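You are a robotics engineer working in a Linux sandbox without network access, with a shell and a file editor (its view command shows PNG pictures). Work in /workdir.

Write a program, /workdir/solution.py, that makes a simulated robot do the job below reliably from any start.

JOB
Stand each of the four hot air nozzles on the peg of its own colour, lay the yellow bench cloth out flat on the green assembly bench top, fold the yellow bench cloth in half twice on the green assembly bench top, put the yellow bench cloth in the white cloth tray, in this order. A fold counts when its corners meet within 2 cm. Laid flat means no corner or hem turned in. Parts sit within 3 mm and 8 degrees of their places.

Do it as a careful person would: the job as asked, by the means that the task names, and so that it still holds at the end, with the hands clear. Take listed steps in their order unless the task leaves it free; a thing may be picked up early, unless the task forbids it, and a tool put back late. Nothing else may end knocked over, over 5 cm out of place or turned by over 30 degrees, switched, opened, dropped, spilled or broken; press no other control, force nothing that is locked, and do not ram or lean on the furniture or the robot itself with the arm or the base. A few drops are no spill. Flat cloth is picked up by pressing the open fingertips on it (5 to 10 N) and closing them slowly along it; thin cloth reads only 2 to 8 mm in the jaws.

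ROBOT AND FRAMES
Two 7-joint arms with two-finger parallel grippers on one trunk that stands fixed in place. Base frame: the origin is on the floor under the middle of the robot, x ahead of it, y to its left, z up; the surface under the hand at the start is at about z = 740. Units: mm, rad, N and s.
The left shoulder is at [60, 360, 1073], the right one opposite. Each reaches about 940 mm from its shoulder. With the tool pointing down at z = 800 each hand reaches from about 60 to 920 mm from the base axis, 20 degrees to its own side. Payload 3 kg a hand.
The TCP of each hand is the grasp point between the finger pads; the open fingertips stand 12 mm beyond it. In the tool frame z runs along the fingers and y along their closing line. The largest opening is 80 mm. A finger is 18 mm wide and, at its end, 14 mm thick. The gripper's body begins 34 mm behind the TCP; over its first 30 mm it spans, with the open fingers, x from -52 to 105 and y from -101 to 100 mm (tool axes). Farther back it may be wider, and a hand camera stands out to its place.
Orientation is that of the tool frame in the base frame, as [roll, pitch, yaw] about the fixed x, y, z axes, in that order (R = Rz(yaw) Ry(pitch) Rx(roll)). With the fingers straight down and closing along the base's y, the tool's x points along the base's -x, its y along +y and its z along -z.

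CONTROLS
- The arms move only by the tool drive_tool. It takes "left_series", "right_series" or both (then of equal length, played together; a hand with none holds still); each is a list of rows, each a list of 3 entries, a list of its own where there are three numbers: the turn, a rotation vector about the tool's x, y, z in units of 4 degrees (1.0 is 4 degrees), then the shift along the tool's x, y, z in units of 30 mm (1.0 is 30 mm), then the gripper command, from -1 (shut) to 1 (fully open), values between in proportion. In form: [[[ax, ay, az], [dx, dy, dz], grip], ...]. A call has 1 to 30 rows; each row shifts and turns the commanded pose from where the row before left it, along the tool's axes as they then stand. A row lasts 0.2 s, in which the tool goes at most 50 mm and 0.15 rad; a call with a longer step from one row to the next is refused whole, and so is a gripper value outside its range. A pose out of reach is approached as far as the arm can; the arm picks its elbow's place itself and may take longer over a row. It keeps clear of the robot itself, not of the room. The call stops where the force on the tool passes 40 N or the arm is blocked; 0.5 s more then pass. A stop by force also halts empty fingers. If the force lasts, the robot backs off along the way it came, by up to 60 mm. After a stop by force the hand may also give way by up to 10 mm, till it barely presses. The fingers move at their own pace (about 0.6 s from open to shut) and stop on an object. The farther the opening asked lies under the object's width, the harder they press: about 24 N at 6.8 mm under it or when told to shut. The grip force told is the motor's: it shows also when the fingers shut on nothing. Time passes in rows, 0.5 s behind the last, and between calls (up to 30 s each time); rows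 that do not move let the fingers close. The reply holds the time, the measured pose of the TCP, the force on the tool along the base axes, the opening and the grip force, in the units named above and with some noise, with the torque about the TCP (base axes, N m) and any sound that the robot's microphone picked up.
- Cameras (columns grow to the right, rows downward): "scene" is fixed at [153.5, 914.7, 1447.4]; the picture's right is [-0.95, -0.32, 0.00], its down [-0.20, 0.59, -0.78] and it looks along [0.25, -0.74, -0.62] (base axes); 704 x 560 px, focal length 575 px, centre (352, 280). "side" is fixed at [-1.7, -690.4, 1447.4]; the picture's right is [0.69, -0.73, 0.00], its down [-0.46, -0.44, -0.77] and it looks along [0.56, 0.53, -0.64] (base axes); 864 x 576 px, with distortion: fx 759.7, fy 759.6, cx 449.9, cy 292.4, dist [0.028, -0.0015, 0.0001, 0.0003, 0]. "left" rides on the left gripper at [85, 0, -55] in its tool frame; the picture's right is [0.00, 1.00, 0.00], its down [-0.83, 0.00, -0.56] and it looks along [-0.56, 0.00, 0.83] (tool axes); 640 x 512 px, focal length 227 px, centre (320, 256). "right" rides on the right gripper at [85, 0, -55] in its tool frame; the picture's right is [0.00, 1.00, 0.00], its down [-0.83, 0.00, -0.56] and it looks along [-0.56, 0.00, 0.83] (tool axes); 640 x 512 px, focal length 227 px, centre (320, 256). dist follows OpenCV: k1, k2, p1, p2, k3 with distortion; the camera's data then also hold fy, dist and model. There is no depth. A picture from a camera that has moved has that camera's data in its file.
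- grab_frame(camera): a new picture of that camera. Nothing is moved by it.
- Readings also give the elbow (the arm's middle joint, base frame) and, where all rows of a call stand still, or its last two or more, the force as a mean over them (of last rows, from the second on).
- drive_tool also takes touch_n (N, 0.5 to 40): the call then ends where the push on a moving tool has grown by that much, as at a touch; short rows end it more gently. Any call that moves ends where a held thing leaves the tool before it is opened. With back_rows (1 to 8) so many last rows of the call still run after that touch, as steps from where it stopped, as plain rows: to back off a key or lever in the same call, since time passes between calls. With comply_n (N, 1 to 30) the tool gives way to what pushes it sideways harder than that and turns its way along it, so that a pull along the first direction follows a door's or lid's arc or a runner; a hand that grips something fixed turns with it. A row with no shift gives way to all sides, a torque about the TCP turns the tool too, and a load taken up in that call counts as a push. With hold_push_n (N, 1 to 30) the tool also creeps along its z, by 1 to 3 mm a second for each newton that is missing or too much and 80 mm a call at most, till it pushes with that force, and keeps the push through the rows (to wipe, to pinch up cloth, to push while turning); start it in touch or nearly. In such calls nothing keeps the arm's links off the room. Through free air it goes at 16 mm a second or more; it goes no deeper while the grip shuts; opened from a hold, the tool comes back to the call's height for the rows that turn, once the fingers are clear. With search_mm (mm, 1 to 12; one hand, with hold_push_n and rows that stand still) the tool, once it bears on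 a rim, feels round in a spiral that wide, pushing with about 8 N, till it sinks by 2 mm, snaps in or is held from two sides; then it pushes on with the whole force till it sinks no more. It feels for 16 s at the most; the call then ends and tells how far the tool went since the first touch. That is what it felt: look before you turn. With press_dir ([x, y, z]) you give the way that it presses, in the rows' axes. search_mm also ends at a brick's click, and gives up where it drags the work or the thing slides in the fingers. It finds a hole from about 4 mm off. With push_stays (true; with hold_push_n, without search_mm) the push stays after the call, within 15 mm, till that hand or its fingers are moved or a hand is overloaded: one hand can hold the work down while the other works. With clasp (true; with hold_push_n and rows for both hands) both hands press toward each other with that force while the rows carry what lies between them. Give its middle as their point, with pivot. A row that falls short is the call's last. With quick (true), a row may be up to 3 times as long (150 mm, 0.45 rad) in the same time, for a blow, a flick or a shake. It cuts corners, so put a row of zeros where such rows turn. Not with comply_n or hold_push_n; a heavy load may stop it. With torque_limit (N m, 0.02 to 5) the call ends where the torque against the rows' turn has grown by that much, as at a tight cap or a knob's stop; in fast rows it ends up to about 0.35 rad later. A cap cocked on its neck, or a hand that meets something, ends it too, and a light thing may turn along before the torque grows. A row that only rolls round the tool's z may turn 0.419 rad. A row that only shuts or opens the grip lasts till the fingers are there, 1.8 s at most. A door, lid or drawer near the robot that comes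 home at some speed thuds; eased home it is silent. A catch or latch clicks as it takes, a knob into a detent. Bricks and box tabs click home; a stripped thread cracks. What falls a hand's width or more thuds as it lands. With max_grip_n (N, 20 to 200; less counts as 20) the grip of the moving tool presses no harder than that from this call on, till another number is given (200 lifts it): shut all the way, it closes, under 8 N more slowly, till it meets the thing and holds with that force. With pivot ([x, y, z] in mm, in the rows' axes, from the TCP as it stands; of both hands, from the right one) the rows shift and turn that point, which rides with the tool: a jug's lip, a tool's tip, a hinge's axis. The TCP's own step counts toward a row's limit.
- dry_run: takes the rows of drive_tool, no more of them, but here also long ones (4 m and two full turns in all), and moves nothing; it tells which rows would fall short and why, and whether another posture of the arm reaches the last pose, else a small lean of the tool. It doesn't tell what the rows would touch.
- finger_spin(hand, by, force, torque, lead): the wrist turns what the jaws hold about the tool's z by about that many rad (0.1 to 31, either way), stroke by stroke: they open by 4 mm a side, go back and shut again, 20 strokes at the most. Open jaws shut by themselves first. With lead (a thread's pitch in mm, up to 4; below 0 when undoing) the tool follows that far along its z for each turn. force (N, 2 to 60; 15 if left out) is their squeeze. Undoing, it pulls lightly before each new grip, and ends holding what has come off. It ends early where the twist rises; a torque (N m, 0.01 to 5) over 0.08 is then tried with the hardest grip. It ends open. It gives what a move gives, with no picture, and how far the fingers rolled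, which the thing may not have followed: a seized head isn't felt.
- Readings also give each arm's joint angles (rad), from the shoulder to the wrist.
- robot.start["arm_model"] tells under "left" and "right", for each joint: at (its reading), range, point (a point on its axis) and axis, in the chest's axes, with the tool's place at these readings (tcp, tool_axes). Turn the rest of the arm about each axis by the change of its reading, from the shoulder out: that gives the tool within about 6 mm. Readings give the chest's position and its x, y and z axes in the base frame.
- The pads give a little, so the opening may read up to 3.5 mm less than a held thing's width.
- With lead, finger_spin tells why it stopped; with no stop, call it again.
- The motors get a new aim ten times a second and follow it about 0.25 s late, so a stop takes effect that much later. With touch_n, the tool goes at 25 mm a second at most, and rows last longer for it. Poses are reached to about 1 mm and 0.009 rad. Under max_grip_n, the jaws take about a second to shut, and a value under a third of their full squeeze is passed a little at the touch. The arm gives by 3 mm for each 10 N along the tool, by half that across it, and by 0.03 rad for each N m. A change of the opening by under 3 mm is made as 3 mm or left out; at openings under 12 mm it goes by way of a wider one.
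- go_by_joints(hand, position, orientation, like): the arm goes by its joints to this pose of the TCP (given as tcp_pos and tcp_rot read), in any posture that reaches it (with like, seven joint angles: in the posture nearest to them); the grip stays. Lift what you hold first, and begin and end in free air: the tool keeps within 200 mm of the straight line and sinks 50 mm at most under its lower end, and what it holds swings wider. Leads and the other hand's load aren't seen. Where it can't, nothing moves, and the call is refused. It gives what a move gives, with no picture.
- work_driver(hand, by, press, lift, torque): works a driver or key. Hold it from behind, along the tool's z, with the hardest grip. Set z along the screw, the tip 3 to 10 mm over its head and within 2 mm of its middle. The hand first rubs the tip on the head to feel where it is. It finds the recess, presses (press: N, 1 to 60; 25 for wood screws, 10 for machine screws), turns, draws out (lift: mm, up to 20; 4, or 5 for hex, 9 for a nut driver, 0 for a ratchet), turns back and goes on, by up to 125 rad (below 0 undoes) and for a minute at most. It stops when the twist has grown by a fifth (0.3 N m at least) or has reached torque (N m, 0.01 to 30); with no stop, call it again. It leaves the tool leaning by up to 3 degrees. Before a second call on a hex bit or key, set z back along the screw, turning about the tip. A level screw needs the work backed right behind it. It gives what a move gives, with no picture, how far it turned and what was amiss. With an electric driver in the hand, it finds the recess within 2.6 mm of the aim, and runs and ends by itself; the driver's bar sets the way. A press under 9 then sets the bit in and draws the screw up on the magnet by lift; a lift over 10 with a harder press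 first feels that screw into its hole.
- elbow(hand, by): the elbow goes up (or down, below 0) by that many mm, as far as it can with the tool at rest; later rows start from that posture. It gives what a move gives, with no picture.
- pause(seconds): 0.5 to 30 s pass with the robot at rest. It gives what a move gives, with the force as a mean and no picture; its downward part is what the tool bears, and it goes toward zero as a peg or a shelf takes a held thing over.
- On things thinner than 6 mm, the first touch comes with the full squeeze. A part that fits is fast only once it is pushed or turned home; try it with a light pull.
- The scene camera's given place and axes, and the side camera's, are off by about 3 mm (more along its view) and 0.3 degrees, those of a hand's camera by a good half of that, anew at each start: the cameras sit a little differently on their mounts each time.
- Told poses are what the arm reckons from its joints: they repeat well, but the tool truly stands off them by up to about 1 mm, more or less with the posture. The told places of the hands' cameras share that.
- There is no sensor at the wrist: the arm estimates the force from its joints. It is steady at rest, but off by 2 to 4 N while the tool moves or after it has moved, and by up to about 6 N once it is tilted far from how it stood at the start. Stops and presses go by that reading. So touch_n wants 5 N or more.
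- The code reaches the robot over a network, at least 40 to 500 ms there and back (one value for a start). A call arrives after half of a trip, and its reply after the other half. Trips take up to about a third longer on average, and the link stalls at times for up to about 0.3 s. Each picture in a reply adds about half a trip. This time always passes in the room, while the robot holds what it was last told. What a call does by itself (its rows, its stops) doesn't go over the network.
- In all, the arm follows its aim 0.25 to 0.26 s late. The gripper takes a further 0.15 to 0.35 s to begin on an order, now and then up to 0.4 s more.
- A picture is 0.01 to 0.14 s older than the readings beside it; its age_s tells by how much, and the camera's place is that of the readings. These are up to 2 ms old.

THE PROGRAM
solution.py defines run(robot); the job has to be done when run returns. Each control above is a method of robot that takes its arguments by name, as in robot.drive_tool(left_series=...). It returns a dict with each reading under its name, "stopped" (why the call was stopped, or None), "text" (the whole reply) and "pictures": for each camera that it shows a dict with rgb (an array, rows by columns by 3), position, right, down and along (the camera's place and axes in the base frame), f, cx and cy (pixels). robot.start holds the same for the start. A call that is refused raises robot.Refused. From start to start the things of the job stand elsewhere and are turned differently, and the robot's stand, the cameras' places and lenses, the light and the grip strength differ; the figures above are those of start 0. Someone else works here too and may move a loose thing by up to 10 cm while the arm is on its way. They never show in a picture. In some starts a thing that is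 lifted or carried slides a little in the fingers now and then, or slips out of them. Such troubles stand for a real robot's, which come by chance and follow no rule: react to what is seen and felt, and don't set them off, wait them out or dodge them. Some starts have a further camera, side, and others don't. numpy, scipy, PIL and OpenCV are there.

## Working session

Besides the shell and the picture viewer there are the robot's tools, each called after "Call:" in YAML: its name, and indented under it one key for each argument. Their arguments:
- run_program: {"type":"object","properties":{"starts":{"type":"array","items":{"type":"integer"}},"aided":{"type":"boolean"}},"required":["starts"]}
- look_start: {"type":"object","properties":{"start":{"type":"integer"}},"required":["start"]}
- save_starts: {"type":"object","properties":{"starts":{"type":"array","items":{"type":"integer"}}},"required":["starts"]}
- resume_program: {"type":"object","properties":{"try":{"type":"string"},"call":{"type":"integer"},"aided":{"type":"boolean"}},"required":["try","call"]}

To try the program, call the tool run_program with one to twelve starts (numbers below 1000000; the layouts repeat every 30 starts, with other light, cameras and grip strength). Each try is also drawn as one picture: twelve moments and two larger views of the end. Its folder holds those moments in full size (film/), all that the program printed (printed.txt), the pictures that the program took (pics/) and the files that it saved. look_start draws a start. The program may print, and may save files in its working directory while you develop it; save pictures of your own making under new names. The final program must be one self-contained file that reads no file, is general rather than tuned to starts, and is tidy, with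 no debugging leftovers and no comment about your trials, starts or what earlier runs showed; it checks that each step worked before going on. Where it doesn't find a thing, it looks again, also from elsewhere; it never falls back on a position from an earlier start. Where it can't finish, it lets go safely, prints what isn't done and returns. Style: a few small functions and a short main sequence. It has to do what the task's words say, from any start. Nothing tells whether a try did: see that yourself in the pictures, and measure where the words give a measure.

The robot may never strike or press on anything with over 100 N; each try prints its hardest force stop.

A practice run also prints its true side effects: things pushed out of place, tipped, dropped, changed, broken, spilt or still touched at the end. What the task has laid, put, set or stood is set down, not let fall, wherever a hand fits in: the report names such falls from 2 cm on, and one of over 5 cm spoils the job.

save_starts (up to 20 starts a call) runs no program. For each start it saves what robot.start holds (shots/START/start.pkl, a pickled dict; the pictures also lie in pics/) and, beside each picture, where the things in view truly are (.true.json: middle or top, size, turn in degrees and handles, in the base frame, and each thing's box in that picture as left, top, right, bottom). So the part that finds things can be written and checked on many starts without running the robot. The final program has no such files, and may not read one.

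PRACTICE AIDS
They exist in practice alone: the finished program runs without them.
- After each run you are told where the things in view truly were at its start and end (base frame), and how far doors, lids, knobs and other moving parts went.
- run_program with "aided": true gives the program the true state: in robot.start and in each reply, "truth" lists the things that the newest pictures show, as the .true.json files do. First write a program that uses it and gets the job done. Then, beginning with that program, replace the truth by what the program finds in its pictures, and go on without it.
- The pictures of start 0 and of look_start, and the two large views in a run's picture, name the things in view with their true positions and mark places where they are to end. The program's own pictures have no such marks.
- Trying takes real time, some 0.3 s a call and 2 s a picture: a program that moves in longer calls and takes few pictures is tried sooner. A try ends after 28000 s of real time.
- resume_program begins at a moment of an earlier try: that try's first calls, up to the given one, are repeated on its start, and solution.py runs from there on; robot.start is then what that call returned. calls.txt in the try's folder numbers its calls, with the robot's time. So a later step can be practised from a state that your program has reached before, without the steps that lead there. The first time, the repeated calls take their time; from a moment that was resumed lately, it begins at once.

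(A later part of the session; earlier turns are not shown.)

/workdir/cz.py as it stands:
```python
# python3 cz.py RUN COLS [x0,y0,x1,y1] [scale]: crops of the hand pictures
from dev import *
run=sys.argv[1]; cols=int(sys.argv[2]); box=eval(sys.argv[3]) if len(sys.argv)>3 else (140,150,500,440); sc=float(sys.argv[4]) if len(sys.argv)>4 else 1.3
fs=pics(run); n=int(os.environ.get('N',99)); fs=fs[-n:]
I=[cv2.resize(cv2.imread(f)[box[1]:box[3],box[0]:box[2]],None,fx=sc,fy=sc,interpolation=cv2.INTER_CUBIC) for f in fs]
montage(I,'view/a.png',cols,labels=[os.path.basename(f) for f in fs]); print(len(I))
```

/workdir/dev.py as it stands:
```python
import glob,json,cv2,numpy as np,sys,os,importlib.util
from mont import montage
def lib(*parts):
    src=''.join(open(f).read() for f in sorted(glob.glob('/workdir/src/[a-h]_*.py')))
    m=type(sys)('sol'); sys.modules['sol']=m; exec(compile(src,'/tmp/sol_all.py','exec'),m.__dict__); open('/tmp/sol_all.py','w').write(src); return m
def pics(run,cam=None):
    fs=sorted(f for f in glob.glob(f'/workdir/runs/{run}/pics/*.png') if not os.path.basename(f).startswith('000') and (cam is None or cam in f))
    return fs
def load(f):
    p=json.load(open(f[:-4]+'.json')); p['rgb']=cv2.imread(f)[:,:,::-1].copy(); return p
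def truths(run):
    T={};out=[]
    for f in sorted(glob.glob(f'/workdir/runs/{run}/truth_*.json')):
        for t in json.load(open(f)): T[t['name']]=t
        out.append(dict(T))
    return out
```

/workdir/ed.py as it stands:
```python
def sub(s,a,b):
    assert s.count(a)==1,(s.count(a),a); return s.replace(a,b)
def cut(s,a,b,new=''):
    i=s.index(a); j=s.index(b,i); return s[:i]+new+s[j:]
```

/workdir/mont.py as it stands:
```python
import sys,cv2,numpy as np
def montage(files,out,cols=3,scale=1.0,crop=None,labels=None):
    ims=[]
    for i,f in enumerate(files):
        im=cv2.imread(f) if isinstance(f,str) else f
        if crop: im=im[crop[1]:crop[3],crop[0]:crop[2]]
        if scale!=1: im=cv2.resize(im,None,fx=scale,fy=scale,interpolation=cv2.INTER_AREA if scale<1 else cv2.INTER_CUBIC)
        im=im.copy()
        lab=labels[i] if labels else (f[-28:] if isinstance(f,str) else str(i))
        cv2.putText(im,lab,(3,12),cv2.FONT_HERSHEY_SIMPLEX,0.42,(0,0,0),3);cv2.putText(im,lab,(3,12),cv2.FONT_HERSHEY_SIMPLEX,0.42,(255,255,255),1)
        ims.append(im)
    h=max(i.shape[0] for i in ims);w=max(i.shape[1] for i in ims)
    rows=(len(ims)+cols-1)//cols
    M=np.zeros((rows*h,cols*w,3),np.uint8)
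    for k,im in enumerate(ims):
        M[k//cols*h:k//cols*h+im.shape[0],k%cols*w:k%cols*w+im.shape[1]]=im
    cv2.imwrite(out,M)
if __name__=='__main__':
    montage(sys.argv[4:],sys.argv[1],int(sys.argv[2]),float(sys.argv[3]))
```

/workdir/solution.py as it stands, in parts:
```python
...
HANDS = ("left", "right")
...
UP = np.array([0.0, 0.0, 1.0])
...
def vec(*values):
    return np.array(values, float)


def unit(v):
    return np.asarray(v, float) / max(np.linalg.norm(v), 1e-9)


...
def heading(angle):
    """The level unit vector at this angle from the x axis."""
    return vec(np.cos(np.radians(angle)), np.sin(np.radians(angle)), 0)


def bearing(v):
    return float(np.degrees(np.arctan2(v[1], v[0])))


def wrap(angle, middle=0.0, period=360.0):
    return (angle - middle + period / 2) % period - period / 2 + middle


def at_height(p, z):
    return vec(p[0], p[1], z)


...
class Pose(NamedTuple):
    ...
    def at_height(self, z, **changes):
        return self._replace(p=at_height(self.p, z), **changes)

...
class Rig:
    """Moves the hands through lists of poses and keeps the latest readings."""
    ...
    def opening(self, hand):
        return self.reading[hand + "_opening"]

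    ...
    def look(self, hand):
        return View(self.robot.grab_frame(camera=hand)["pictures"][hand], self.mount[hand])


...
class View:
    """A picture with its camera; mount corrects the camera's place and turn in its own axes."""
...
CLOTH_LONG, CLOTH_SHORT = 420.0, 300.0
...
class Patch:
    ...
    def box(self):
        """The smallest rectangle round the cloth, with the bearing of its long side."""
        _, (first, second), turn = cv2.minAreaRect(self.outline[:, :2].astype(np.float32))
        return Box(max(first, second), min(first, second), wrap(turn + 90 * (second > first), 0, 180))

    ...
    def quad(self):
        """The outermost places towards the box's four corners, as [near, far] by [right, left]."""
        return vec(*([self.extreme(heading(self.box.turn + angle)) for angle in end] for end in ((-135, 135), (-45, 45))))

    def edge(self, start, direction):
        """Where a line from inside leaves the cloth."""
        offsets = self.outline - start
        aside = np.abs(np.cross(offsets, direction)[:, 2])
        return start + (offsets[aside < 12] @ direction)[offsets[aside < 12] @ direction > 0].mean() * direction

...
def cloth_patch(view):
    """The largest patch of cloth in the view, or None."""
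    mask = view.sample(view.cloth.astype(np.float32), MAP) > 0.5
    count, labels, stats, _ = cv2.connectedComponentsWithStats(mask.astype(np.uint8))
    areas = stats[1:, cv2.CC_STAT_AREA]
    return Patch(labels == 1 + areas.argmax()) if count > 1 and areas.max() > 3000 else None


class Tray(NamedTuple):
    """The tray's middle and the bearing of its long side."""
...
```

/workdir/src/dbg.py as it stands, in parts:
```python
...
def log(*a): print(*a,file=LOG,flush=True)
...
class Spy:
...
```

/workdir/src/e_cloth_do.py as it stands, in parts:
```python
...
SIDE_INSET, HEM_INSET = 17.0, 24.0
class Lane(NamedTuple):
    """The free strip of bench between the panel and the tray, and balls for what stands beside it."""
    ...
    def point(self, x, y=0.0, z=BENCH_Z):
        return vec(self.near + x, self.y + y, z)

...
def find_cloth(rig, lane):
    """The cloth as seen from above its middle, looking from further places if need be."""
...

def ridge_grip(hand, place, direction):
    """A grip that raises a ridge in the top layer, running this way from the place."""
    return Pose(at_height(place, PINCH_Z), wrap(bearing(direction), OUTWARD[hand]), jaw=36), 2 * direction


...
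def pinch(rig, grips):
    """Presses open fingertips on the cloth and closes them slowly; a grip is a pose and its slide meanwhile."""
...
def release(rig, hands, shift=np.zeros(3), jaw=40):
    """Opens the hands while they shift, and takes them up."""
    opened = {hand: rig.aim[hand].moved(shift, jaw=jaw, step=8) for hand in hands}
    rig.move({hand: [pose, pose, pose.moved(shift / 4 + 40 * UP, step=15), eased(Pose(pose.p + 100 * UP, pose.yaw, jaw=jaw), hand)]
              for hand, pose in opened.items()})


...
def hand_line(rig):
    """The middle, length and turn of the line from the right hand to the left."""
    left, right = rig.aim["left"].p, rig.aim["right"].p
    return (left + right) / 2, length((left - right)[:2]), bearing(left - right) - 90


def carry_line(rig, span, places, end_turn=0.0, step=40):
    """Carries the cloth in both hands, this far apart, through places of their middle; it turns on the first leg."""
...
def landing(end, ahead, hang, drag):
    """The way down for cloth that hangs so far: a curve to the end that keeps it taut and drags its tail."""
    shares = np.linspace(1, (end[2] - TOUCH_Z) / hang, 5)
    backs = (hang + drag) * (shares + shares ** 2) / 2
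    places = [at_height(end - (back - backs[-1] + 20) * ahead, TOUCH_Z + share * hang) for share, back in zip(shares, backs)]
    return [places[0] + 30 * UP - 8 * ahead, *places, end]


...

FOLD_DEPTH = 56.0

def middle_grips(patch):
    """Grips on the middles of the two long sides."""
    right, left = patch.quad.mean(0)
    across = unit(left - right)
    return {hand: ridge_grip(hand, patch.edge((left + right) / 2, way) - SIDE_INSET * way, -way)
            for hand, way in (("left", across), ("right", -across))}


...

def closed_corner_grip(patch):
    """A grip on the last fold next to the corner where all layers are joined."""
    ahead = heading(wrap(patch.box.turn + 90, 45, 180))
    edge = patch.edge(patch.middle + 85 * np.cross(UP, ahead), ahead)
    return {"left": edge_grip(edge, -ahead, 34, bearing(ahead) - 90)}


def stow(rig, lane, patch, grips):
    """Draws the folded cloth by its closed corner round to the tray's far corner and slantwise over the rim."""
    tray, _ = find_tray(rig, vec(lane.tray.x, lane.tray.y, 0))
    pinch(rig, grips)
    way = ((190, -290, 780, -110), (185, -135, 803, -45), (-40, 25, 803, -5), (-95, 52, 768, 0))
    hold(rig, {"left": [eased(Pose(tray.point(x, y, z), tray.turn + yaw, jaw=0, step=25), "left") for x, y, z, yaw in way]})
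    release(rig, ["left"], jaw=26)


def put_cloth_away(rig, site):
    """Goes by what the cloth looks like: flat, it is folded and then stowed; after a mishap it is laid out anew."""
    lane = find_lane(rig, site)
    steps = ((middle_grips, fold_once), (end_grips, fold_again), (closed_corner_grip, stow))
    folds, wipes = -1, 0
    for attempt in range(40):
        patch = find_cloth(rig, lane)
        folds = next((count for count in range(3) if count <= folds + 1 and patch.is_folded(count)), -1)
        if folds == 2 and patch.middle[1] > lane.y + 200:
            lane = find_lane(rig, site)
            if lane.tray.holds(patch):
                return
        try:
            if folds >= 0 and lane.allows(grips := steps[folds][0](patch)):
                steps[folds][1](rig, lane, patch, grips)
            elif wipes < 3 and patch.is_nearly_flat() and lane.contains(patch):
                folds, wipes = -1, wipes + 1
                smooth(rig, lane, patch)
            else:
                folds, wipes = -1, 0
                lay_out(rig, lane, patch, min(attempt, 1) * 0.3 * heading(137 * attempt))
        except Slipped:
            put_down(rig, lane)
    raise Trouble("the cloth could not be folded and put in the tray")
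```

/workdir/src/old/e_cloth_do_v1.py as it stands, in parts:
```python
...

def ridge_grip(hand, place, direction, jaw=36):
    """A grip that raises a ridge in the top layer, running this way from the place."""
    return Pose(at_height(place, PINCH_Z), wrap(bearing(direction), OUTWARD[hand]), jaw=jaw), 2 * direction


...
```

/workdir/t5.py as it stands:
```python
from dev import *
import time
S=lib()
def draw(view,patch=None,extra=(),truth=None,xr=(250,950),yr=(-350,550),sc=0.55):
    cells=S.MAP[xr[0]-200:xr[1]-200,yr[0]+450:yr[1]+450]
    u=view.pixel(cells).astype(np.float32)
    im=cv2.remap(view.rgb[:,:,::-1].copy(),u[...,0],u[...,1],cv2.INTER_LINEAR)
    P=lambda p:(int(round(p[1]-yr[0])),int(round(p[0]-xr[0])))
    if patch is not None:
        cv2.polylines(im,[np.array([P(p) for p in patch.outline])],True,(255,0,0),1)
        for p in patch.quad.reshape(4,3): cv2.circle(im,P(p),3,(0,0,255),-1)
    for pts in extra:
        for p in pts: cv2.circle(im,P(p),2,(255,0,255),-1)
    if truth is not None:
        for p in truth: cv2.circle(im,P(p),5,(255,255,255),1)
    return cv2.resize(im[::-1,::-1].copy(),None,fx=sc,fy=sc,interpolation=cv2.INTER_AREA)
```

Call:
resume_program:
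  try: "036_start10"
  call: 131
  aided: true

```text
start 10: the program ran to its end; ended at 339 s after 14 calls; force stops 0; side effects: none; picture: runs/043_start10/film.png
truly, at the start (base frame, mm): fine nozzle middle [294.0, -461.0, 752.0], turned 77.0 degrees; small nozzle middle [391.0, -372.0, 769.0], turned -23.0 degrees; medium nozzle middle [292.0, -423.0, 751.0], turned 76.0 degrees; wide nozzle middle [294.0, -312.0, 752.0], turned -87.0 degrees; yellow bench cloth middle [445.0, -10.0, 760.0], its own corners [[499.0, 23.0, 741.0], [549.0, -42.0, 751.0], [413.0, -92.0, 741.0], [452.0, 122.0, 743.0]], 18% lying open; green assembly bench top top [600.0, -40.0, 740.0], turned -90.0 degrees; white cloth tray top [469.0, 277.0, 744.0], turned 76.0 degrees; nozzle rack middle [485.0, -400.0, 760.0], turned -90.0 degrees; nozzle panel middle [435.0, -400.0, 744.0], turned -90.0 degrees; cloth tray middle [469.0, 277.0, 755.0], turned -104.0 degrees
truly, at the end (base frame, mm): fine nozzle middle [294.0, -461.0, 752.0], turned 77.0 degrees; small nozzle middle [391.0, -372.0, 769.0], turned -23.0 degrees; medium nozzle middle [292.0, -423.0, 751.0], turned 76.0 degrees; wide nozzle middle [294.0, -312.0, 752.0], turned -87.0 degrees; yellow bench cloth middle [607.0, -78.0, 745.0], its own corners [[553.0, -184.0, 745.0], [539.0, -173.0, 745.0], [523.0, -168.0, 741.0], [550.0, -177.0, 750.0]], 27% lying open; green assembly bench top top [600.0, -40.0, 740.0], turned -90.0 degrees; white cloth tray top [469.0, 277.0, 744.0], turned 76.0 degrees; nozzle rack middle [485.0, -400.0, 760.0], turned -90.0 degrees; nozzle panel middle [435.0, -400.0, 744.0], turned -90.0 degrees
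open 4.2 3.3
hung meet 23 14 [[8, -9, 32], [0, 0, 35], [6, 5, 14], [8, -4, 31]]
laid meet 35 35 [[14, -12, 4], [0, 0, 4], [-17, 5, 1], [11, -5, 10]]
open 4.2 3.3
free meet 34 34 [[14, -11, 5], [0, 0, 5], [-16, 5, 1], [11, -4, 10]]
Box(long=217.8499298095703, short=165.76182556152344, turn=88.07467651367188)
```

```bash
cd /workdir && N=5 python3 cz.py 043_start10 3 140,100,500,440 1.2
```

```text
5
```

View /workdir/view/a.png

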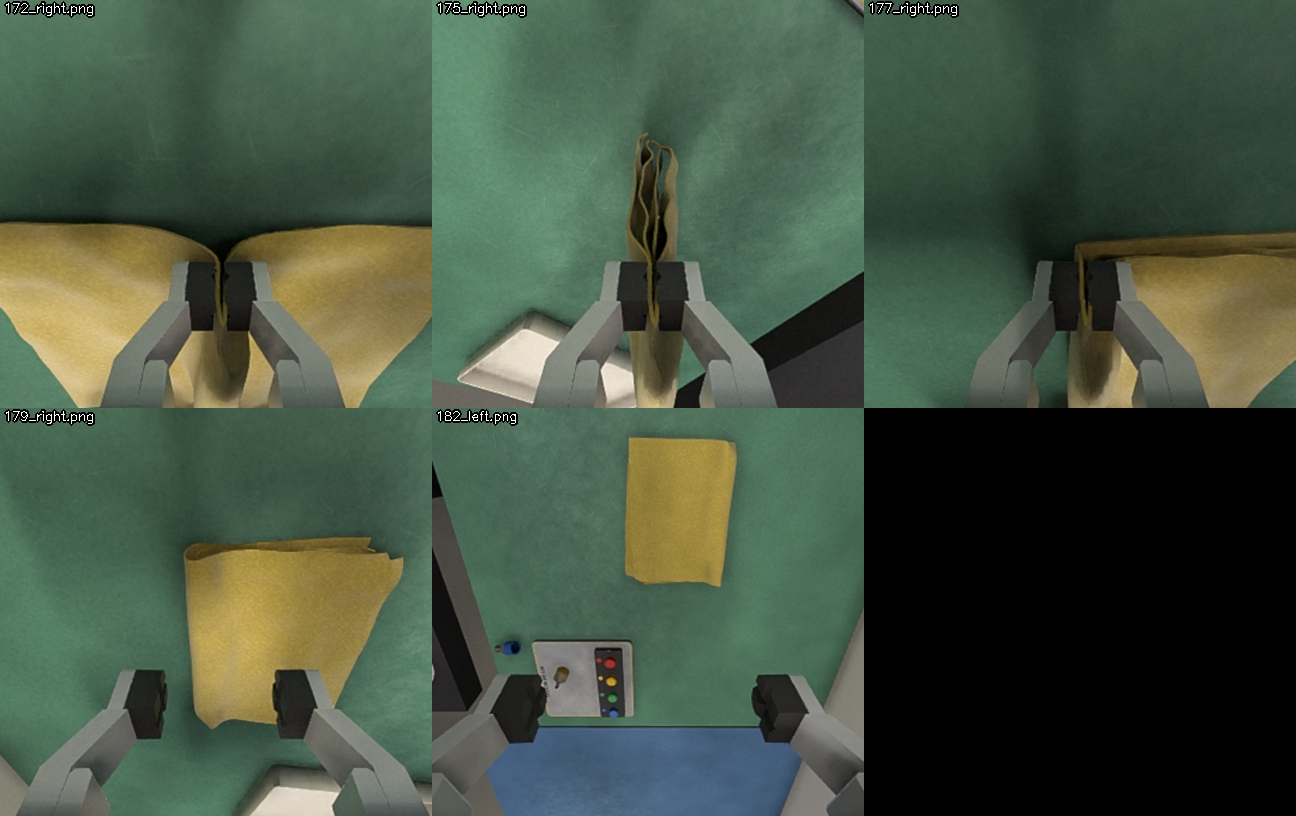

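```bash
cd /workdir && grep -E '#[0-9]+ ' runs/043_start10/log.txt | sed 's/ q\[[^]]*\]//g' | cut -c1-200; grep -h -B0 'pic left' runs/0*/log.txt | grep -E ' 0\.(49|5[0-3])$' | cut -c1-140 | sort -u -k6 | head -20; grep -n "pad\|finger" src/c_noz_do.py | head
```

```text
[   6] #1 t=312.3 drive  |l [478.9, 4.1, 785.0] F[-1.0, 0.7, 2.7] o80.1 |r [575.9, -165.0, 783.9] F[-0.5, -0.5, 0.4] o80.1 
[  14] #2 t=314.3 drive  |l [479.1, 4.3, 754.4] F[0.6, 2.2, 6.9] o80.1 |r [576.4, -165.1, 754.7] F[-3.7, -1.7, 9.5] o80.1 
[  56] #3 t=323.2 drive  |l [481.0, 2.4, 754.3] F[-0.9, 3.1, 11.4] o4.2 |r [576.8, -162.6, 754.8] F[1.2, -0.1, 7.9] o3.5 
[  61] #4 t=324.3 drive  |l [480.0, 2.4, 775.2] F[-0.2, 1.1, 0.5] o4.2 |r [574.6, -163.5, 773.9] F[-0.5, -0.2, -1.2] o3.3 
[  63] #5 pic right cloth [[678, -113, 743], [482, -223, 741], [467, -225, 741], [675, -110, 741]] 0.41
[  74] #6 t=326.2 drive  |l [479.3, 4.3, 902.0] F[1.3, -0.8, 0.9] o4.2 |r [575.2, -164.1, 900.4] F[-0.8, 0.2, -0.6] o3.3 
[  76] #7 pic right cloth [[579, -168, 772], [567, -164, 775], [570, -157, 754], [576, -163, 771]] 0.06
[  97] #8 t=330.5 drive  |l [649.2, 20.7, 766.5] F[-0.5, 0.3, 2.2] o4.2 |r [649.0, -172.9, 766.1] F[-1.6, -1.5, 0.8] o3.3 
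[  98] #9 pic right cloth [[547, -183, 744], [533, -171, 744], [516, -166, 741], [544, -176, 750]] 0.23
[ 104] #10 t=332.9 drive  |l [657.4, 20.6, 866.8] F[0.3, 1.3, 1.5] o40.0 |r [655.8, -172.8, 865.2] F[-1.4, -0.1, 0.8] o40.3 
[ 105] #11 pic right cloth [[553, -184, 745], [539, -173, 745], [523, -168, 741], [550, -177, 750]] 0.27
[ 109] #12 t=336.5 drive  |r [469.9, -520.7, 1000.2] F[-0.3, -0.6, -0.8] o80.1 
[ 111] #13 t=338.6 drive  |l [559.2, -74.7, 1101.0] F[-0.9, 0.2, 1.5] o80.1 
[ 112] #14 pic left cloth [[553, -184, 745], [539, -173, 745], [523, -168, 741], [550, -177, 750]] 0.27
[2300] #375 pic left cloth [[413, 303, 743], [552, 168, 745], [413, -155, 741], [619, -43, 749]] 0.51
[1606] #273 pic left cloth [[439, -202, 751], [591, -53, 760], [429, 251, 741], [616, 115, 748]] 0.53
[2542] #404 pic left cloth [[463, 316, 750], [548, 197, 747], [448, -135, 743], [594, -34, 749]] 0.51
[5925] #746 pic left cloth [[478, 219, 769], [638, 110, 741], [445, -182, 765], [515, -47, 741]] 0.53
[5721] #737 pic left cloth [[524, 130, 741], [440, 250, 742], [614, -58, 741], [419, -130, 751]] 0.53
[1091] #217 pic left cloth [[594, 56, 741], [368, 118, 744], [534, -218, 741], [410, -217, 806]] 0.51
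[6084] #765 pic left cloth [[608, 131, 756], [374, 211, 755], [575, -56, 758], [446, -184, 784]] 0.52
[1502] #283 pic left cloth [[653, -8, 741], [442, -147, 795], [562, 117, 741], [455, 247, 741]] 0.51
[1158] #131 pic left cloth [[710, -93, 741], [454, -239, 741], [445, -239, 741], [704, -92, 741]] 0.51
[1189] #116 pic left cloth [[755, 51, 741], [512, -118, 745], [509, -125, 747], [751, 45, 741]] 0.51
[ 254] #28 pic left cloth [[613, -42, 743], [441, -160, 800], [615, 158, 741], [461, 277, 741]] 0.52
[ 266] #28 pic left cloth [[625, -76, 741], [445, -211, 799], [625, 118, 741], [431, 230, 747]] 0.53
[ 451] #51 pic left cloth [[631, -81, 741], [443, -190, 792], [629, 118, 741], [463, 223, 752]] 0.53
[ 270] #27 pic left cloth [[704, -121, 741], [790, -145, 803], [539, 90, 745], [474, 101, 741]] 0.52
[   2] #1 pic left cloth [[755, 51, 741], [512, -118, 745], [509, -125, 747], [751, 45, 741]] 0.51
19:    """The least gap between the hand (fingertips, fingers, body, block, camera) and the balls."""
59:    """Shuts the fingers where they are and returns the width that they hold."""
66:    """Moves the right hand with what it holds, and tells if that has shifted in the fingers or left them."""
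```

```bash
cd /workdir && cp src/e_cloth_do.py src/old/e_cloth_do_036.py && python3 - <<'EOF'
from ed import *
s=open('/workdir/src/e_cloth_do.py').read()
s=cut(s,'FOLD_DEPTH = 56.0','def closed_corner_grip','''def middle_grips(patch, jaw=36, inset=SIDE_INSET, ahead=1):
    """Grips on the two long sides, so far ahead of their middles."""
    right, left = patch.quad.mean(0) + ahead * heading(patch.box.turn)
    across = unit(left - right)
    return {hand: ridge_grip(hand, patch.edge((left + right) / 2, way) - inset * way, -way, jaw)
            for hand, way in (("left", across), ("right", -across))}


def double_grips(patch):
    """Wide grips on the very edges take both layers. The half that will lie on top has the shorter way round."""
    return middle_grips(patch, 80, 8, -7)


def fold(rig, grips, hang, end, direction):
    """Lifts the cloth by its middle line until the halves hang together, and draws it down on its side."""
    pinch(rig, grips)
    middle, span, turn = hand_line(rig)
    places = landing(end, heading(direction), hang, 50)
    carry_line(rig, span + 3, [at_height(middle, places[0][2])], turn, 30)
    carry_line(rig, span + 3, places, wrap(direction, 0, 180), 30)
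    release(rig, HANDS, 8 * heading(direction))


def fold_once(rig, lane, grips):
    fold(rig, grips, CLOTH_LONG / 2, lane.point(137, 71, 764), 120)


def fold_again(rig, lane, grips):
    fold(rig, grips, CLOTH_SHORT / 2 - 20, lane.point(290, 15, 766), 30)


''')
s=sub(s,'def ridge_grip(hand, place, direction):','def ridge_grip(hand, place, direction, jaw=36):')
s=sub(s,'OUTWARD[hand]), jaw=36), 2 * direction','OUTWARD[hand]), jaw=jaw), 2 * direction')
s=sub(s,'def stow(rig, lane, patch, grips):','def stow(rig, lane, grips):')
s=sub(s,'(end_grips, fold_again)','(double_grips, fold_again)')
s=sub(s,'steps[folds][1](rig, lane, patch, grips)','steps[folds][1](rig, lane, grips)')
open('/workdir/src/e_cloth_do.py','w').write(s)
EOF
cat > src/x14.py <<'EOF'
def corners(tag,turn):
    c=np.array(SPY.truth['yellow bench cloth']['own_corners']); d=c[:,None]-c
    m=at_height(hand_line(RIG)[0],740)
    s=f"{tag} meet {np.linalg.norm(d,axis=-1).max():.0f} {((c-m)@vec(heading(turn),heading(turn+90),UP).T).round().astype(int).tolist()} o{RIG.opening('left')},{RIG.opening('right')}"
    log('   NOTE',s.replace(', ',',')); print(s.replace(', ',','))
def fold(rig, grips, hang, end, direction):
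    global RIG; RIG=rig
    before=np.array(SPY.truth['yellow bench cloth']['own_corners']); 
    l,r=grips['left'][0].p,grips['right'][0].p; t=bearing(l-r)-90
    s='before '+str(((before-at_height((l+r)/2,740))@vec(heading(t),heading(t+90),UP).T).round().astype(int).tolist()).replace(', ',','); log('   NOTE',s); print(s)
    pinch(rig, grips)
    middle, span, turn = hand_line(rig)
    places = landing(end, heading(direction), hang, 50)
    carry_line(rig, span + 3, [at_height(middle, places[0][2])], turn, 30); rig.look('right'); corners(f'hung{rig.aim["left"].p[2]-752:.0f}',turn)
    carry_line(rig, span + 3, places, wrap(direction, 0, 180), 30)
    release(rig, HANDS, 8 * heading(direction)); rig.look('right'); corners('laid',direction)
EOF
cat > src/x15.py <<'EOF'
def run(robot):
    spy=Spy(robot); spy.cloth_on=True; rig=Rig(spy); lane=Lane(350.,-75.2,Tray(469,276.1,-13.8),np.array([[0,0,-999,1.]]))
    try:
        patch=cloth_patch(View(robot.start['pictures']['left']))
        fold_again(rig,lane,double_grips(patch))
        p=find_cloth(rig,lane); print(p.box)
    except Exception: log(traceback.format_exc()); print(traceback.format_exc()[-400:])
EOF
cat > mk6.sh <<'EOF'
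#!/bin/sh
# mk6.sh "x7 x14 x15" "extra"
cd /workdir; cat src/[a-h]_*.py src/dbg.py > solution.py; for x in $1; do cat src/$x.py >> solution.py; done; printf "%b\n" "$2" >> solution.py; python3 -m py_compile solution.py; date
EOF
chmod +x mk6.sh; ./mk6.sh "x7 x14 x15" "PINCH_Z=748.0"
```

```text
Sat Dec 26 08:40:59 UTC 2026
```

Call:
resume_program:
  try: "036_start10"
  call: 131
  aided: true

```text
start 10: the program ran to its end; ended at 338 s after 13 calls; force stops 0; side effects: none; picture: runs/044_start10/film.png
truly, at the start (base frame, mm): fine nozzle middle [294.0, -461.0, 752.0], turned 77.0 degrees; small nozzle middle [391.0, -372.0, 769.0], turned -23.0 degrees; medium nozzle middle [292.0, -423.0, 751.0], turned 76.0 degrees; wide nozzle middle [294.0, -312.0, 752.0], turned -87.0 degrees; yellow bench cloth middle [445.0, -10.0, 760.0], its own corners [[499.0, 23.0, 741.0], [549.0, -42.0, 751.0], [413.0, -92.0, 741.0], [452.0, 122.0, 743.0]], 18% lying open; green assembly bench top top [600.0, -40.0, 740.0], turned -90.0 degrees; white cloth tray top [469.0, 277.0, 744.0], turned 76.0 degrees; nozzle rack middle [485.0, -400.0, 760.0], turned -90.0 degrees; nozzle panel middle [435.0, -400.0, 744.0], turned -90.0 degrees; cloth tray middle [469.0, 277.0, 755.0], turned -104.0 degrees
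truly, at the end (base frame, mm): fine nozzle middle [294.0, -461.0, 752.0], turned 77.0 degrees; small nozzle middle [391.0, -372.0, 769.0], turned -23.0 degrees; medium nozzle middle [292.0, -423.0, 751.0], turned 76.0 degrees; wide nozzle middle [294.0, -312.0, 752.0], turned -87.0 degrees; yellow bench cloth middle [609.0, -82.0, 746.0], its own corners [[603.0, -204.0, 745.0], [608.0, -196.0, 747.0], [590.0, -197.0, 744.0], [596.0, -203.0, 748.0]], 25% lying open; green assembly bench top top [600.0, -40.0, 740.0], turned -90.0 degrees; white cloth tray top [469.0, 277.0, 744.0], turned 76.0 degrees; nozzle rack middle [485.0, -400.0, 760.0], turned -90.0 degrees; nozzle panel middle [435.0, -400.0, 744.0], turned -90.0 degrees
before [[158,-103,1],[-137,-101,1],[-145,-96,1],[153,-99,1]]
hung160 meet 26 [[16,-101,41],[1,-94,61],[8,-89,42],[12,-99,40]] o8.1,5.1
laid meet 18 [[-112,-106,5],[-104,-102,7],[-120,-93,4],[-118,-102,8]] o40.0,40.0
Box(long=222.2926483154297, short=154.5996856689453, turn=-59.94825744628906)
```

```bash
cd /workdir && grep -E '#[1-5] ' runs/044_start10/log.txt | sed 's/ q\[[^]]*\]//g' | cut -c1-200; N=3 python3 cz.py 044_start10 3 140,100,500,440 1.2
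```

```text
[   4] #1 t=311.5 drive  |l [473.2, 1.5, 785.0] F[-1.0, 0.8, 2.4] o80.1 |r [569.4, -166.6, 784.9] F[-1.1, -0.5, 1.5] o80.1 
[   9] #2 t=313.9 drive TOUCH row 5 ( |l [473.5, 1.0, 754.6] F[0.7, 0.4, 4.6] o80.1 |r [570.2, -167.8, 755.0] F[-0.9, 0.6, 2.4] o80.1 
[  13] #3 t=314.9 drive  |l [473.7, 1.2, 754.3] F[-1.2, -0.1, 11.4] o80.1 |r [570.5, -167.3, 754.6] F[-4.5, -3.6, 10.7] o80.1 
[  39] #4 t=323.3 drive  |l [475.4, -0.7, 754.1] F[-1.1, 3.3, 12.0] o8.1 |r [571.2, -163.8, 755.0] F[1.3, -1.0, 7.1] o5.3 
[  45] #5 t=325.1 drive  |l [474.8, -0.3, 775.5] F[-0.1, 0.6, 0.6] o7.9 |r [569.5, -164.8, 775.9] F[-0.7, 0.3, -0.9] o5.1 
3
```

```bash
cd /workdir && ./mk6.sh "x7 x14" "CAP=450; NOZ=False"
```

```text
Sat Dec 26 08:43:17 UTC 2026
```

Call:
run_program:
  starts: [3,7,16,19]
  aided: true

```text
start 3: the program ran to its end; ended at 517 s after 222 calls; force stops 1, the hardest at 40 N; side effects: none; picture: runs/045_start3/film.png
truly, at the start (base frame, mm): fine nozzle middle [532.0, -395.0, 769.0], turned 90.0 degrees; small nozzle middle [430.0, -433.0, 751.0], turned 159.0 degrees; medium nozzle middle [526.0, -256.0, 769.0], turned -178.0 degrees; wide nozzle middle [398.0, -306.0, 752.0], turned 128.0 degrees; yellow bench cloth middle [518.0, 77.0, 763.0], its own corners [[576.0, 89.0, 741.0], [587.0, 11.0, 757.0], [440.0, 18.0, 742.0], [519.0, 198.0, 741.0]], 16% lying open; green assembly bench top top [700.0, 60.0, 740.0], turned -90.0 degrees; white cloth tray top [596.0, 397.0, 744.0], turned 88.0 degrees; nozzle rack middle [585.0, -300.0, 760.0], turned -90.0 degrees; nozzle panel middle [535.0, -300.0, 744.0], turned -90.0 degrees; cloth tray middle [596.0, 397.0, 755.0], turned -92.0 degrees
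truly, at the end (base frame, mm): fine nozzle middle [532.0, -395.0, 769.0], turned 90.0 degrees; small nozzle middle [430.0, -433.0, 751.0], turned 159.0 degrees; medium nozzle middle [526.0, -256.0, 769.0], turned -178.0 degrees; wide nozzle middle [398.0, -306.0, 752.0], turned 128.0 degrees; yellow bench cloth middle [529.0, 36.0, 758.0], its own corners [[403.0, 74.0, 757.0], [461.0, -20.0, 761.0], [586.0, 45.0, 794.0], [634.0, 10.0, 743.0]], 18% lying open; green assembly bench top top [700.0, 60.0, 740.0], turned -90.0 degrees; white cloth tray top [596.0, 397.0, 744.0], turned 88.0 degrees; nozzle panel middle [535.0, -300.0, 744.0], turned -90.0 degrees; nozzle rack middle [585.0, -300.0, 760.0], turned -90.0 degrees; cloth tray middle [596.0, 397.0, 755.0], turned -92.0 degrees
Not done: folding the cloth and putting it in the tray (cap).

start 7: the program ran to its end; ended at 486 s after 181 calls; force stops 0; side effects: none; picture: runs/045_start7/film.png
truly, at the start (base frame, mm): fine nozzle middle [457.0, -255.0, 769.0], turned -128.0 degrees; small nozzle middle [526.0, -254.0, 769.0], turned -95.0 degrees; medium nozzle middle [504.0, -446.0, 751.0], turned 4.0 degrees; wide nozzle middle [442.0, -345.0, 769.0], turned -140.0 degrees; yellow bench cloth middle [563.0, 67.0, 762.0], its own corners [[652.0, 115.0, 741.0], [665.0, 33.0, 750.0], [519.0, -14.0, 741.0], [513.0, 191.0, 742.0]], 21% lying open; green assembly bench top top [700.0, 60.0, 740.0], turned -90.0 degrees; white cloth tray top [599.0, 389.0, 744.0], turned 78.0 degrees; nozzle rack middle [585.0, -300.0, 760.0], turned -90.0 degrees; nozzle panel middle [535.0, -300.0, 744.0], turned -90.0 degrees; cloth tray middle [599.0, 389.0, 755.0], turned -102.0 degrees
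truly, at the end (base frame, mm): fine nozzle middle [457.0, -255.0, 769.0], turned -128.0 degrees; small nozzle middle [526.0, -254.0, 769.0], turned -95.0 degrees; medium nozzle middle [504.0, -446.0, 751.0], turned 4.0 degrees; wide nozzle middle [442.0, -345.0, 769.0], turned -140.0 degrees; yellow bench cloth middle [658.0, 51.0, 742.0], its own corners [[839.0, 183.0, 741.0], [838.0, -97.0, 754.0], [446.0, -78.0, 746.0], [470.0, 207.0, 751.0]], 95% lying open; green assembly bench top top [700.0, 60.0, 740.0], turned -90.0 degrees; white cloth tray top [599.0, 389.0, 744.0], turned 78.0 degrees; nozzle panel middle [535.0, -300.0, 744.0], turned -90.0 degrees; nozzle rack middle [585.0, -300.0, 760.0], turned -90.0 degrees; cloth tray middle [599.0, 389.0, 755.0], turned -102.0 degrees
before [[204,145,1],[196,-139,14],[-203,-149,6],[-206,146,7]]
hung240 meet 299 [[3,151,50],[20,-134,62],[3,-148,46],[-4,145,48]] o2.6,1.7
laid meet 303 [[-190,-150,4],[-184,138,16],[-186,152,1],[-189,-145,1]] o40.3,39.7
Not done: folding the cloth and putting it in the tray (cap).

start 16: the program ran to its end; ended at 474 s after 189 calls; force stops 2, the hardest at 40 N; side effects: none; picture: runs/045_start16/film.png
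truly, at the start (base frame, mm): fine nozzle middle [527.0, -242.0, 769.0], turned 98.0 degrees; small nozzle middle [530.0, -377.0, 769.0], turned 6.0 degrees; medium nozzle middle [456.0, -273.0, 769.0], turned -49.0 degrees; wide nozzle middle [398.0, -364.0, 752.0], turned 36.0 degrees; yellow bench cloth middle [544.0, 4.0, 762.0], its own corners [[601.0, 38.0, 741.0], [632.0, -42.0, 755.0], [493.0, -63.0, 741.0], [553.0, 114.0, 741.0]], 17% lying open; green assembly bench top top [700.0, 60.0, 740.0], turned -90.0 degrees; white cloth tray top [592.0, 370.0, 744.0], turned 76.0 degrees; nozzle panel middle [535.0, -300.0, 744.0], turned -90.0 degrees; nozzle rack middle [585.0, -300.0, 760.0], turned -90.0 degrees; cloth tray middle [592.0, 370.0, 755.0], turned -104.0 degrees
truly, at the end (base frame, mm): fine nozzle middle [527.0, -242.0, 769.0], turned 98.0 degrees; small nozzle middle [530.0, -377.0, 769.0], turned 6.0 degrees; medium nozzle middle [456.0, -273.0, 769.0], turned -49.0 degrees; wide nozzle middle [398.0, -364.0, 752.0], turned 36.0 degrees; yellow bench cloth middle [679.0, 12.0, 743.0], its own corners [[490.0, -153.0, 741.0], [493.0, 126.0, 741.0], [816.0, 176.0, 742.0], [860.0, -61.0, 744.0]], 85% lying open; green assembly bench top top [700.0, 60.0, 740.0], turned -90.0 degrees; white cloth tray top [592.0, 370.0, 744.0], turned 76.0 degrees; nozzle panel middle [535.0, -300.0, 744.0], turned -90.0 degrees; nozzle rack middle [585.0, -300.0, 760.0], turned -90.0 degrees; cloth tray middle [592.0, 370.0, 755.0], turned -104.0 degrees
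Not done: folding the cloth and putting it in the tray (cap).

start 19: the program ran to its end; ended at 571 s after 241 calls; force stops 1, the hardest at 40 N; side effects: none; picture: runs/045_start19/film.png
truly, at the start (base frame, mm): fine nozzle middle [518.0, -323.0, 769.0], turned 60.0 degrees; small nozzle middle [394.0, -224.0, 751.0], turned -93.0 degrees; medium nozzle middle [455.0, -363.0, 769.0], turned -57.0 degrees; wide nozzle middle [523.0, -273.0, 769.0], turned -18.0 degrees; yellow bench cloth middle [568.0, 55.0, 765.0], its own corners [[633.0, 96.0, 741.0], [657.0, 17.0, 751.0], [522.0, -32.0, 741.0], [555.0, 172.0, 741.0]], 16% lying open; green assembly bench top top [700.0, 60.0, 740.0], turned -90.0 degrees; white cloth tray top [647.0, 415.0, 744.0], turned 96.0 degrees; nozzle panel middle [535.0, -300.0, 744.0], turned -90.0 degrees; nozzle rack middle [585.0, -300.0, 760.0], turned -90.0 degrees; cloth tray middle [647.0, 415.0, 755.0], turned -84.0 degrees
truly, at the end (base frame, mm): fine nozzle middle [518.0, -323.0, 769.0], turned 60.0 degrees; small nozzle middle [394.0, -224.0, 751.0], turned -93.0 degrees; medium nozzle middle [455.0, -363.0, 769.0], turned -57.0 degrees; wide nozzle middle [523.0, -273.0, 769.0], turned -18.0 degrees; yellow bench cloth middle [693.0, -85.0, 748.0], its own corners [[694.0, 31.0, 743.0], [489.0, -48.0, 755.0], [684.0, -66.0, 743.0], [782.0, -138.0, 767.0]], 37% lying open; green assembly bench top top [700.0, 60.0, 740.0], turned -90.0 degrees; white cloth tray top [647.0, 415.0, 744.0], turned 96.0 degrees; nozzle rack middle [585.0, -300.0, 760.0], turned -90.0 degrees; nozzle panel middle [535.0, -300.0, 744.0], turned -90.0 degrees
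before [[202,145,1],[201,-137,9],[-205,-146,8],[-207,149,4]]
hung240 meet 294 [[14,146,48],[17,-137,56],[-3,-144,43],[-8,150,49]] o2.7,3.0
laid meet 298 [[-196,-145,6],[-190,141,11],[-197,147,1],[-190,-150,2]] o39.7,40.0
before [[153,-99,6],[-133,-92,11],[-140,-100,1],[158,-93,2]]
hung160 meet 48 [[21,-96,44],[-13,-89,64],[4,-99,55],[16,-88,26]] o4.6,4.1
laid meet 35 [[-106,-98,4],[-99,-87,16],[-107,-97,5],[-132,-86,5]] o39.7,40.2
Not done: folding the cloth and putting it in the tray (cap).
```

```bash
cd /workdir && python3 cs.py '045*'
```

```text
== 045_start16
 put_cloth_away lane (374.0,19.5,Tray(593.0,367.4,-13.8))
#8 [183,177,30] mid [535,0.4] A22831 0.17 diagonal l r356 short_hem spread:1 SLIP#36[hold<carry_line<spread]
#43 [417,156,-2] mid [631,109] A45648 0.37 diagonal l r237 l329 r322 l378 short_hem spread:1
#111 [411,297,0.0] mid [641,36] A110728 flaw 21 77 L [389,397] W [283,228] [] meet [242,287,370,381,419,494] 0.89 F#115 spread:1
#124 [399,299,1] mid [659,9] A114421 flaw 22 6 L [383,384] W [277,293] [] meet [282,290,353,355,440,470] 0.91 smooth
#129 [395,300,1] mid [598,7] A115006 flaw 19 4 L [384,376] W [285,293] [] meet [281,292,345,358,434,472] 0.93 smooth
#134 [395,302,2] mid [657,10] A114016 flaw 22 4 L [385,380] W [277,295] [] meet [279,295,345,359,431,476] 0.92 smooth
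#139 [394,302,1] mid [596,7] A115284 flaw 19 4 L [385,375] W [285,294] [] meet [282,294,346,359,436,474] 0.92 lost#142 spread:-1
#151 [419,301,-13] mid [557,-20] A112977 flaw 34 26 L [319,404] W [307,285] [] meet [270,278,279,354,400,494] 0.9 SLIP#155[hold<pinch]
#163 [415,299,-13] mid [555,-16] A109273 flaw 34 27 L [301,399] W [306,289] [] meet [254,274,279,347,399,483] 0.87 SLIP#167[hold<pinch]
#175 [411,299,-13] mid [555,-16] A106628 flaw 34 36 L [280,390] W [304,285] [] meet [235,274,278,333,391,471] 0.85 F#178 spread:1
#187 [385,303,5] mid [661,6] A107104 flaw 20 29 L [357,365] W [283,285] [] meet [241,279,327,381,412,463] 0.85 withdraw
   [1402] #189 t=473.9 driv
== 045_start19
 put_cloth_away lane (372.0,51.5,Tray(647.9,414.6,6.1))
#8 [184,177,-58] mid [569,56] A19794 0.16 diagonal l r335 l364 short_hem spread:1
#51 [428,302,-1] mid [649,56] A123071 flaw 16 13 L [411,401] W [289,289] [] meet [280,283,399,403,487,493] 0.96 smooth
#57 [429,303,-1] mid [589,58] A125217 flaw 11 12 L [412,411] W [300,292] [0] meet [282,295,406,409,497,501] 1.0 fold_once before [[202,145,1],[201,-137,9],[-205,-146,8],[-207,149,4]] hung240 meet 294 [[14,146,48],[17,-137,56],[-3,-144,43],[-8,150,49]] o2.7,3.0 laid meet 298 [[-196,-145,6],[-190,141,11],[-197,147,1],[-190,-150,2]] o39.7,40.0
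#69 [307,215,30] mid [552,45] A64405 flaw 99 93 L [297,296] W [201,207] [1] meet [9,14,286,291,293,298] 0.51 fold_again before [[153,-99,6],[-133,-92,11],[-140,-100,1],[158,-93,2]] hung160 meet 48 [[21,-96,44],[-13,-89,64],[4,-99,55],[16,-88,26]] o4.6,4.1 laid meet 35 [[-106,-98,4],[-99,-87,16],[-107,-97,5],[-132,-86,5]] o39.7,40.2
#82 [215,174,-61] mid [630,46] A33859 flaw 173 137 L [198,207] W [126,168] [] meet [1,17,18,27,28,35] 0.27 diagonal l SLIP#91[take_diagonal]
#99 [158,144,12] mid [565,48] A16840 0.13 diagonal l SLIP#108[take_diagonal]
#117 [169,150,16] mid [566,44] A17929 0.14 diagonal l SLIP#126[take_diagonal]
#134 [179,125,20] mid [572,52] A17075 0.13 diagonal r l323 F#158 r385 short_hem spread:1
#179 [400,295,1] mid [664,80] A102057 flaw 81 15 L [337,391] W [232,289] [] meet [240,265,275,373,385,444] 0.78 diagonal l r322 l333 r339 l329 SLIP#230[take_diagonal]
#239 [371,196,-22] mid [679,-80] A48630 0.37 withdraw
   [1798] #241 t=570.7 driv
== 045_start3
 put_cloth_away lane (371.0,48.3,Tray(594.5,396.5,-1.7))
#8 [211,152,80] mid [513,77] A20094 0.16 diagonal l r355 short_hem lost#32 spread:1
#42 [409,261,-0.6] mid [642,63] A97433 0.78 diagonal F#46 l r309 l326 r313 l327 SLIP#94[take_diagonal]
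#103 [365,198,-26] mid [675,-74] A52609 0.41 diagonal r l229 r349 short_hem spread:1
#149 [422,251,-4] mid [656,66] A97077 0.78 diagonal l r266 l339 r343 l376 short_hem spread:1 lost#210 SLIP#211[hold<carry_line<spread]
#220 [240,147,6] mid [522,30] A23957 0.18 withdraw
   [1720] #222 t=517.0 driv
== 045_start7
 put_cloth_away lane (372.0,32.5,Tray(597.9,387.9,-11.6))
#8 [218,182,-84] mid [554,76] A26305 0.21 diagonal l r369 short_hem spread:1
#40 [421,303,-0.5] mid [643,36] A120716 flaw 13 20 L [407,395] W [292,284] [] meet [284,285,391,396,480,491] 0.96 smooth
#45 [423,304,-0.5] mid [588,38] A123732 flaw 8 15 L [408,411] W [299,289] [0] meet [285,295,399,410,493,502] 0.98 fold_once before [[204,145,1],[196,-139,14],[-203,-149,6],[-206,146,7]] hung240 meet 299 [[3,151,50],[20,-134,62],[3,-148,46],[-4,145,48]] o2.6,1.7 laid meet 303 [[-190,-150,4],[-184,138,16],[-186,152,1],[-189,-145,1]] o40.3,39.7
#58 [307,212,31] mid [550,28] A63821 flaw 108 93 L [300,297] W [191,204] [] meet [6,21,283,288,297,303] 0.51 diagonal l r211 l361 short_hem spread:1
#104 [411,281,5] mid [679,51] A82710 0.65 diagonal l r405 short_hem spread:1
#136 [392,299,4] mid [669,42] A102363 flaw 27 25 L [333,385] W [279,282] [] meet [266,271,275,376,395,440] 0.8 diagonal l r335 l354 short_hem spread:1
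#179 [419,301,-4] mid [653,48] A120430 flaw 9 15 L [402,385] W [291,293] [] meet [280,286,370,393,472,477] 0.95 withdraw
   [1532] #181 t=486.2 driv
```

```bash
cd /workdir && Y=-200,280 X=340,900 python3 cv.py 0.55 6 045_start16:43,111,124,139,151,187 045_start19:51,57,69,82,179,239 045_start3:42,103,149 045_start7:40,45,58,104,136,179; python3 - <<'EOF'
import glob
for r in ('045_start16','045_start19','045_start3','045_start7'):
    print(r,len([f for f in glob.glob(f'/workdir/runs/{r}/pics/*.png') if '/000' not in f]),sum(' pic ' in l for l in open(f'/workdir/runs/{r}/log.txt')))
EOF
```

```text
21
045_start16 20 20
045_start19 30 30
045_start3 22 22
045_start7 21 21
```

View /workdir/view/a.png

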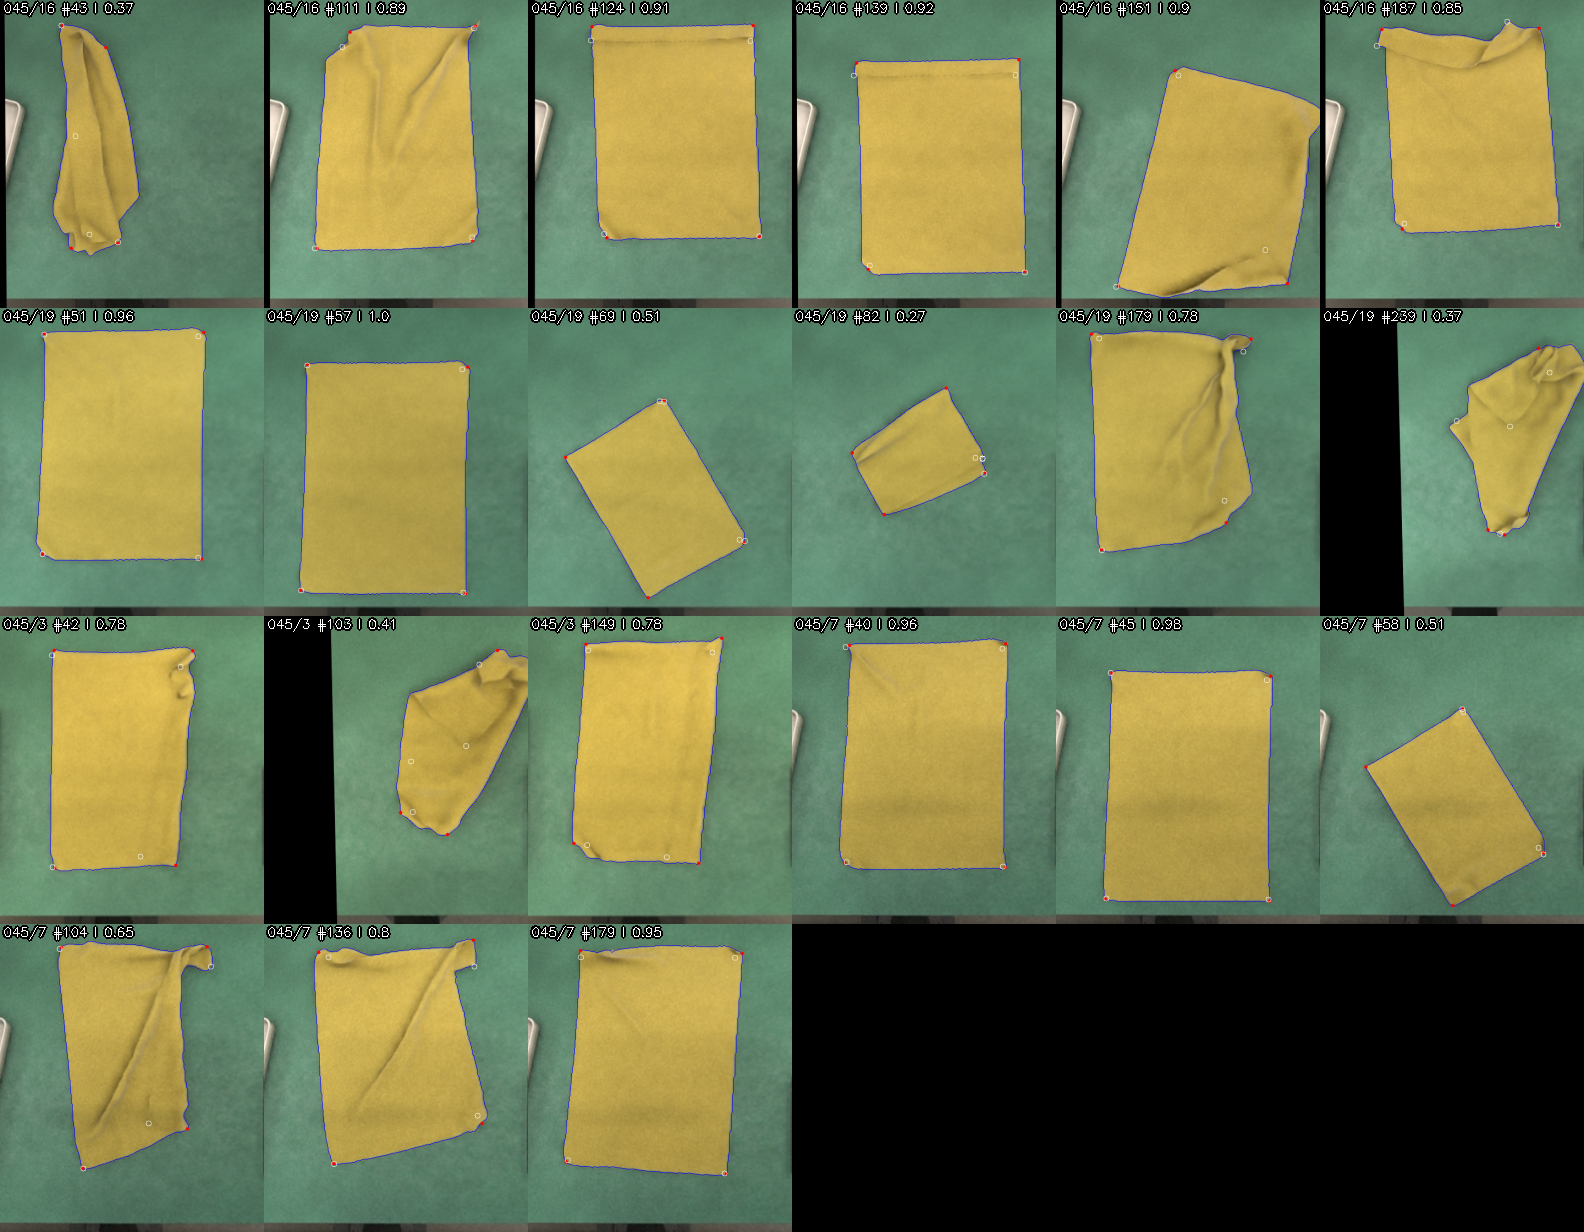

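```bash
cd /workdir && python3 - <<'EOF'
from dev import *
I=[];L=[]
for run,ns in (('045_start7',(45,52,55)),('045_start19',(57,63,66,76,79))):
    ids=[(int(l.split('#')[1].split()[0]),l) for l in open(f'runs/{run}/log.txt') if ' pic ' in l]
    print(run,[i for i,_ in ids])
    for f,(n,l) in zip(pics(run),ids):
        if 44<n<82 and 'right' in f and (run[-1]=='9' and n>57 or run[-1]=='7' and n<58):
            I.append(cv2.resize(cv2.imread(f)[60:400,60:640],None,fx=1.3,fy=1.3,interpolation=cv2.INTER_CUBIC)); L.append(f'{run} {n}')
montage(I,'view/a.png',2,labels=L)
EOF
```

```text
045_start7 [3, 5, 8, 17, 28, 40, 45, 51, 54, 58, 68, 80, 91, 104, 113, 124, 136, 145, 156, 167, 179]
045_start19 [3, 5, 8, 17, 28, 39, 51, 57, 63, 66, 69, 76, 79, 82, 91, 99, 108, 117, 126, 134, 144, 155, 167, 179, 189, 200, 211, 223, 237, 239]
```

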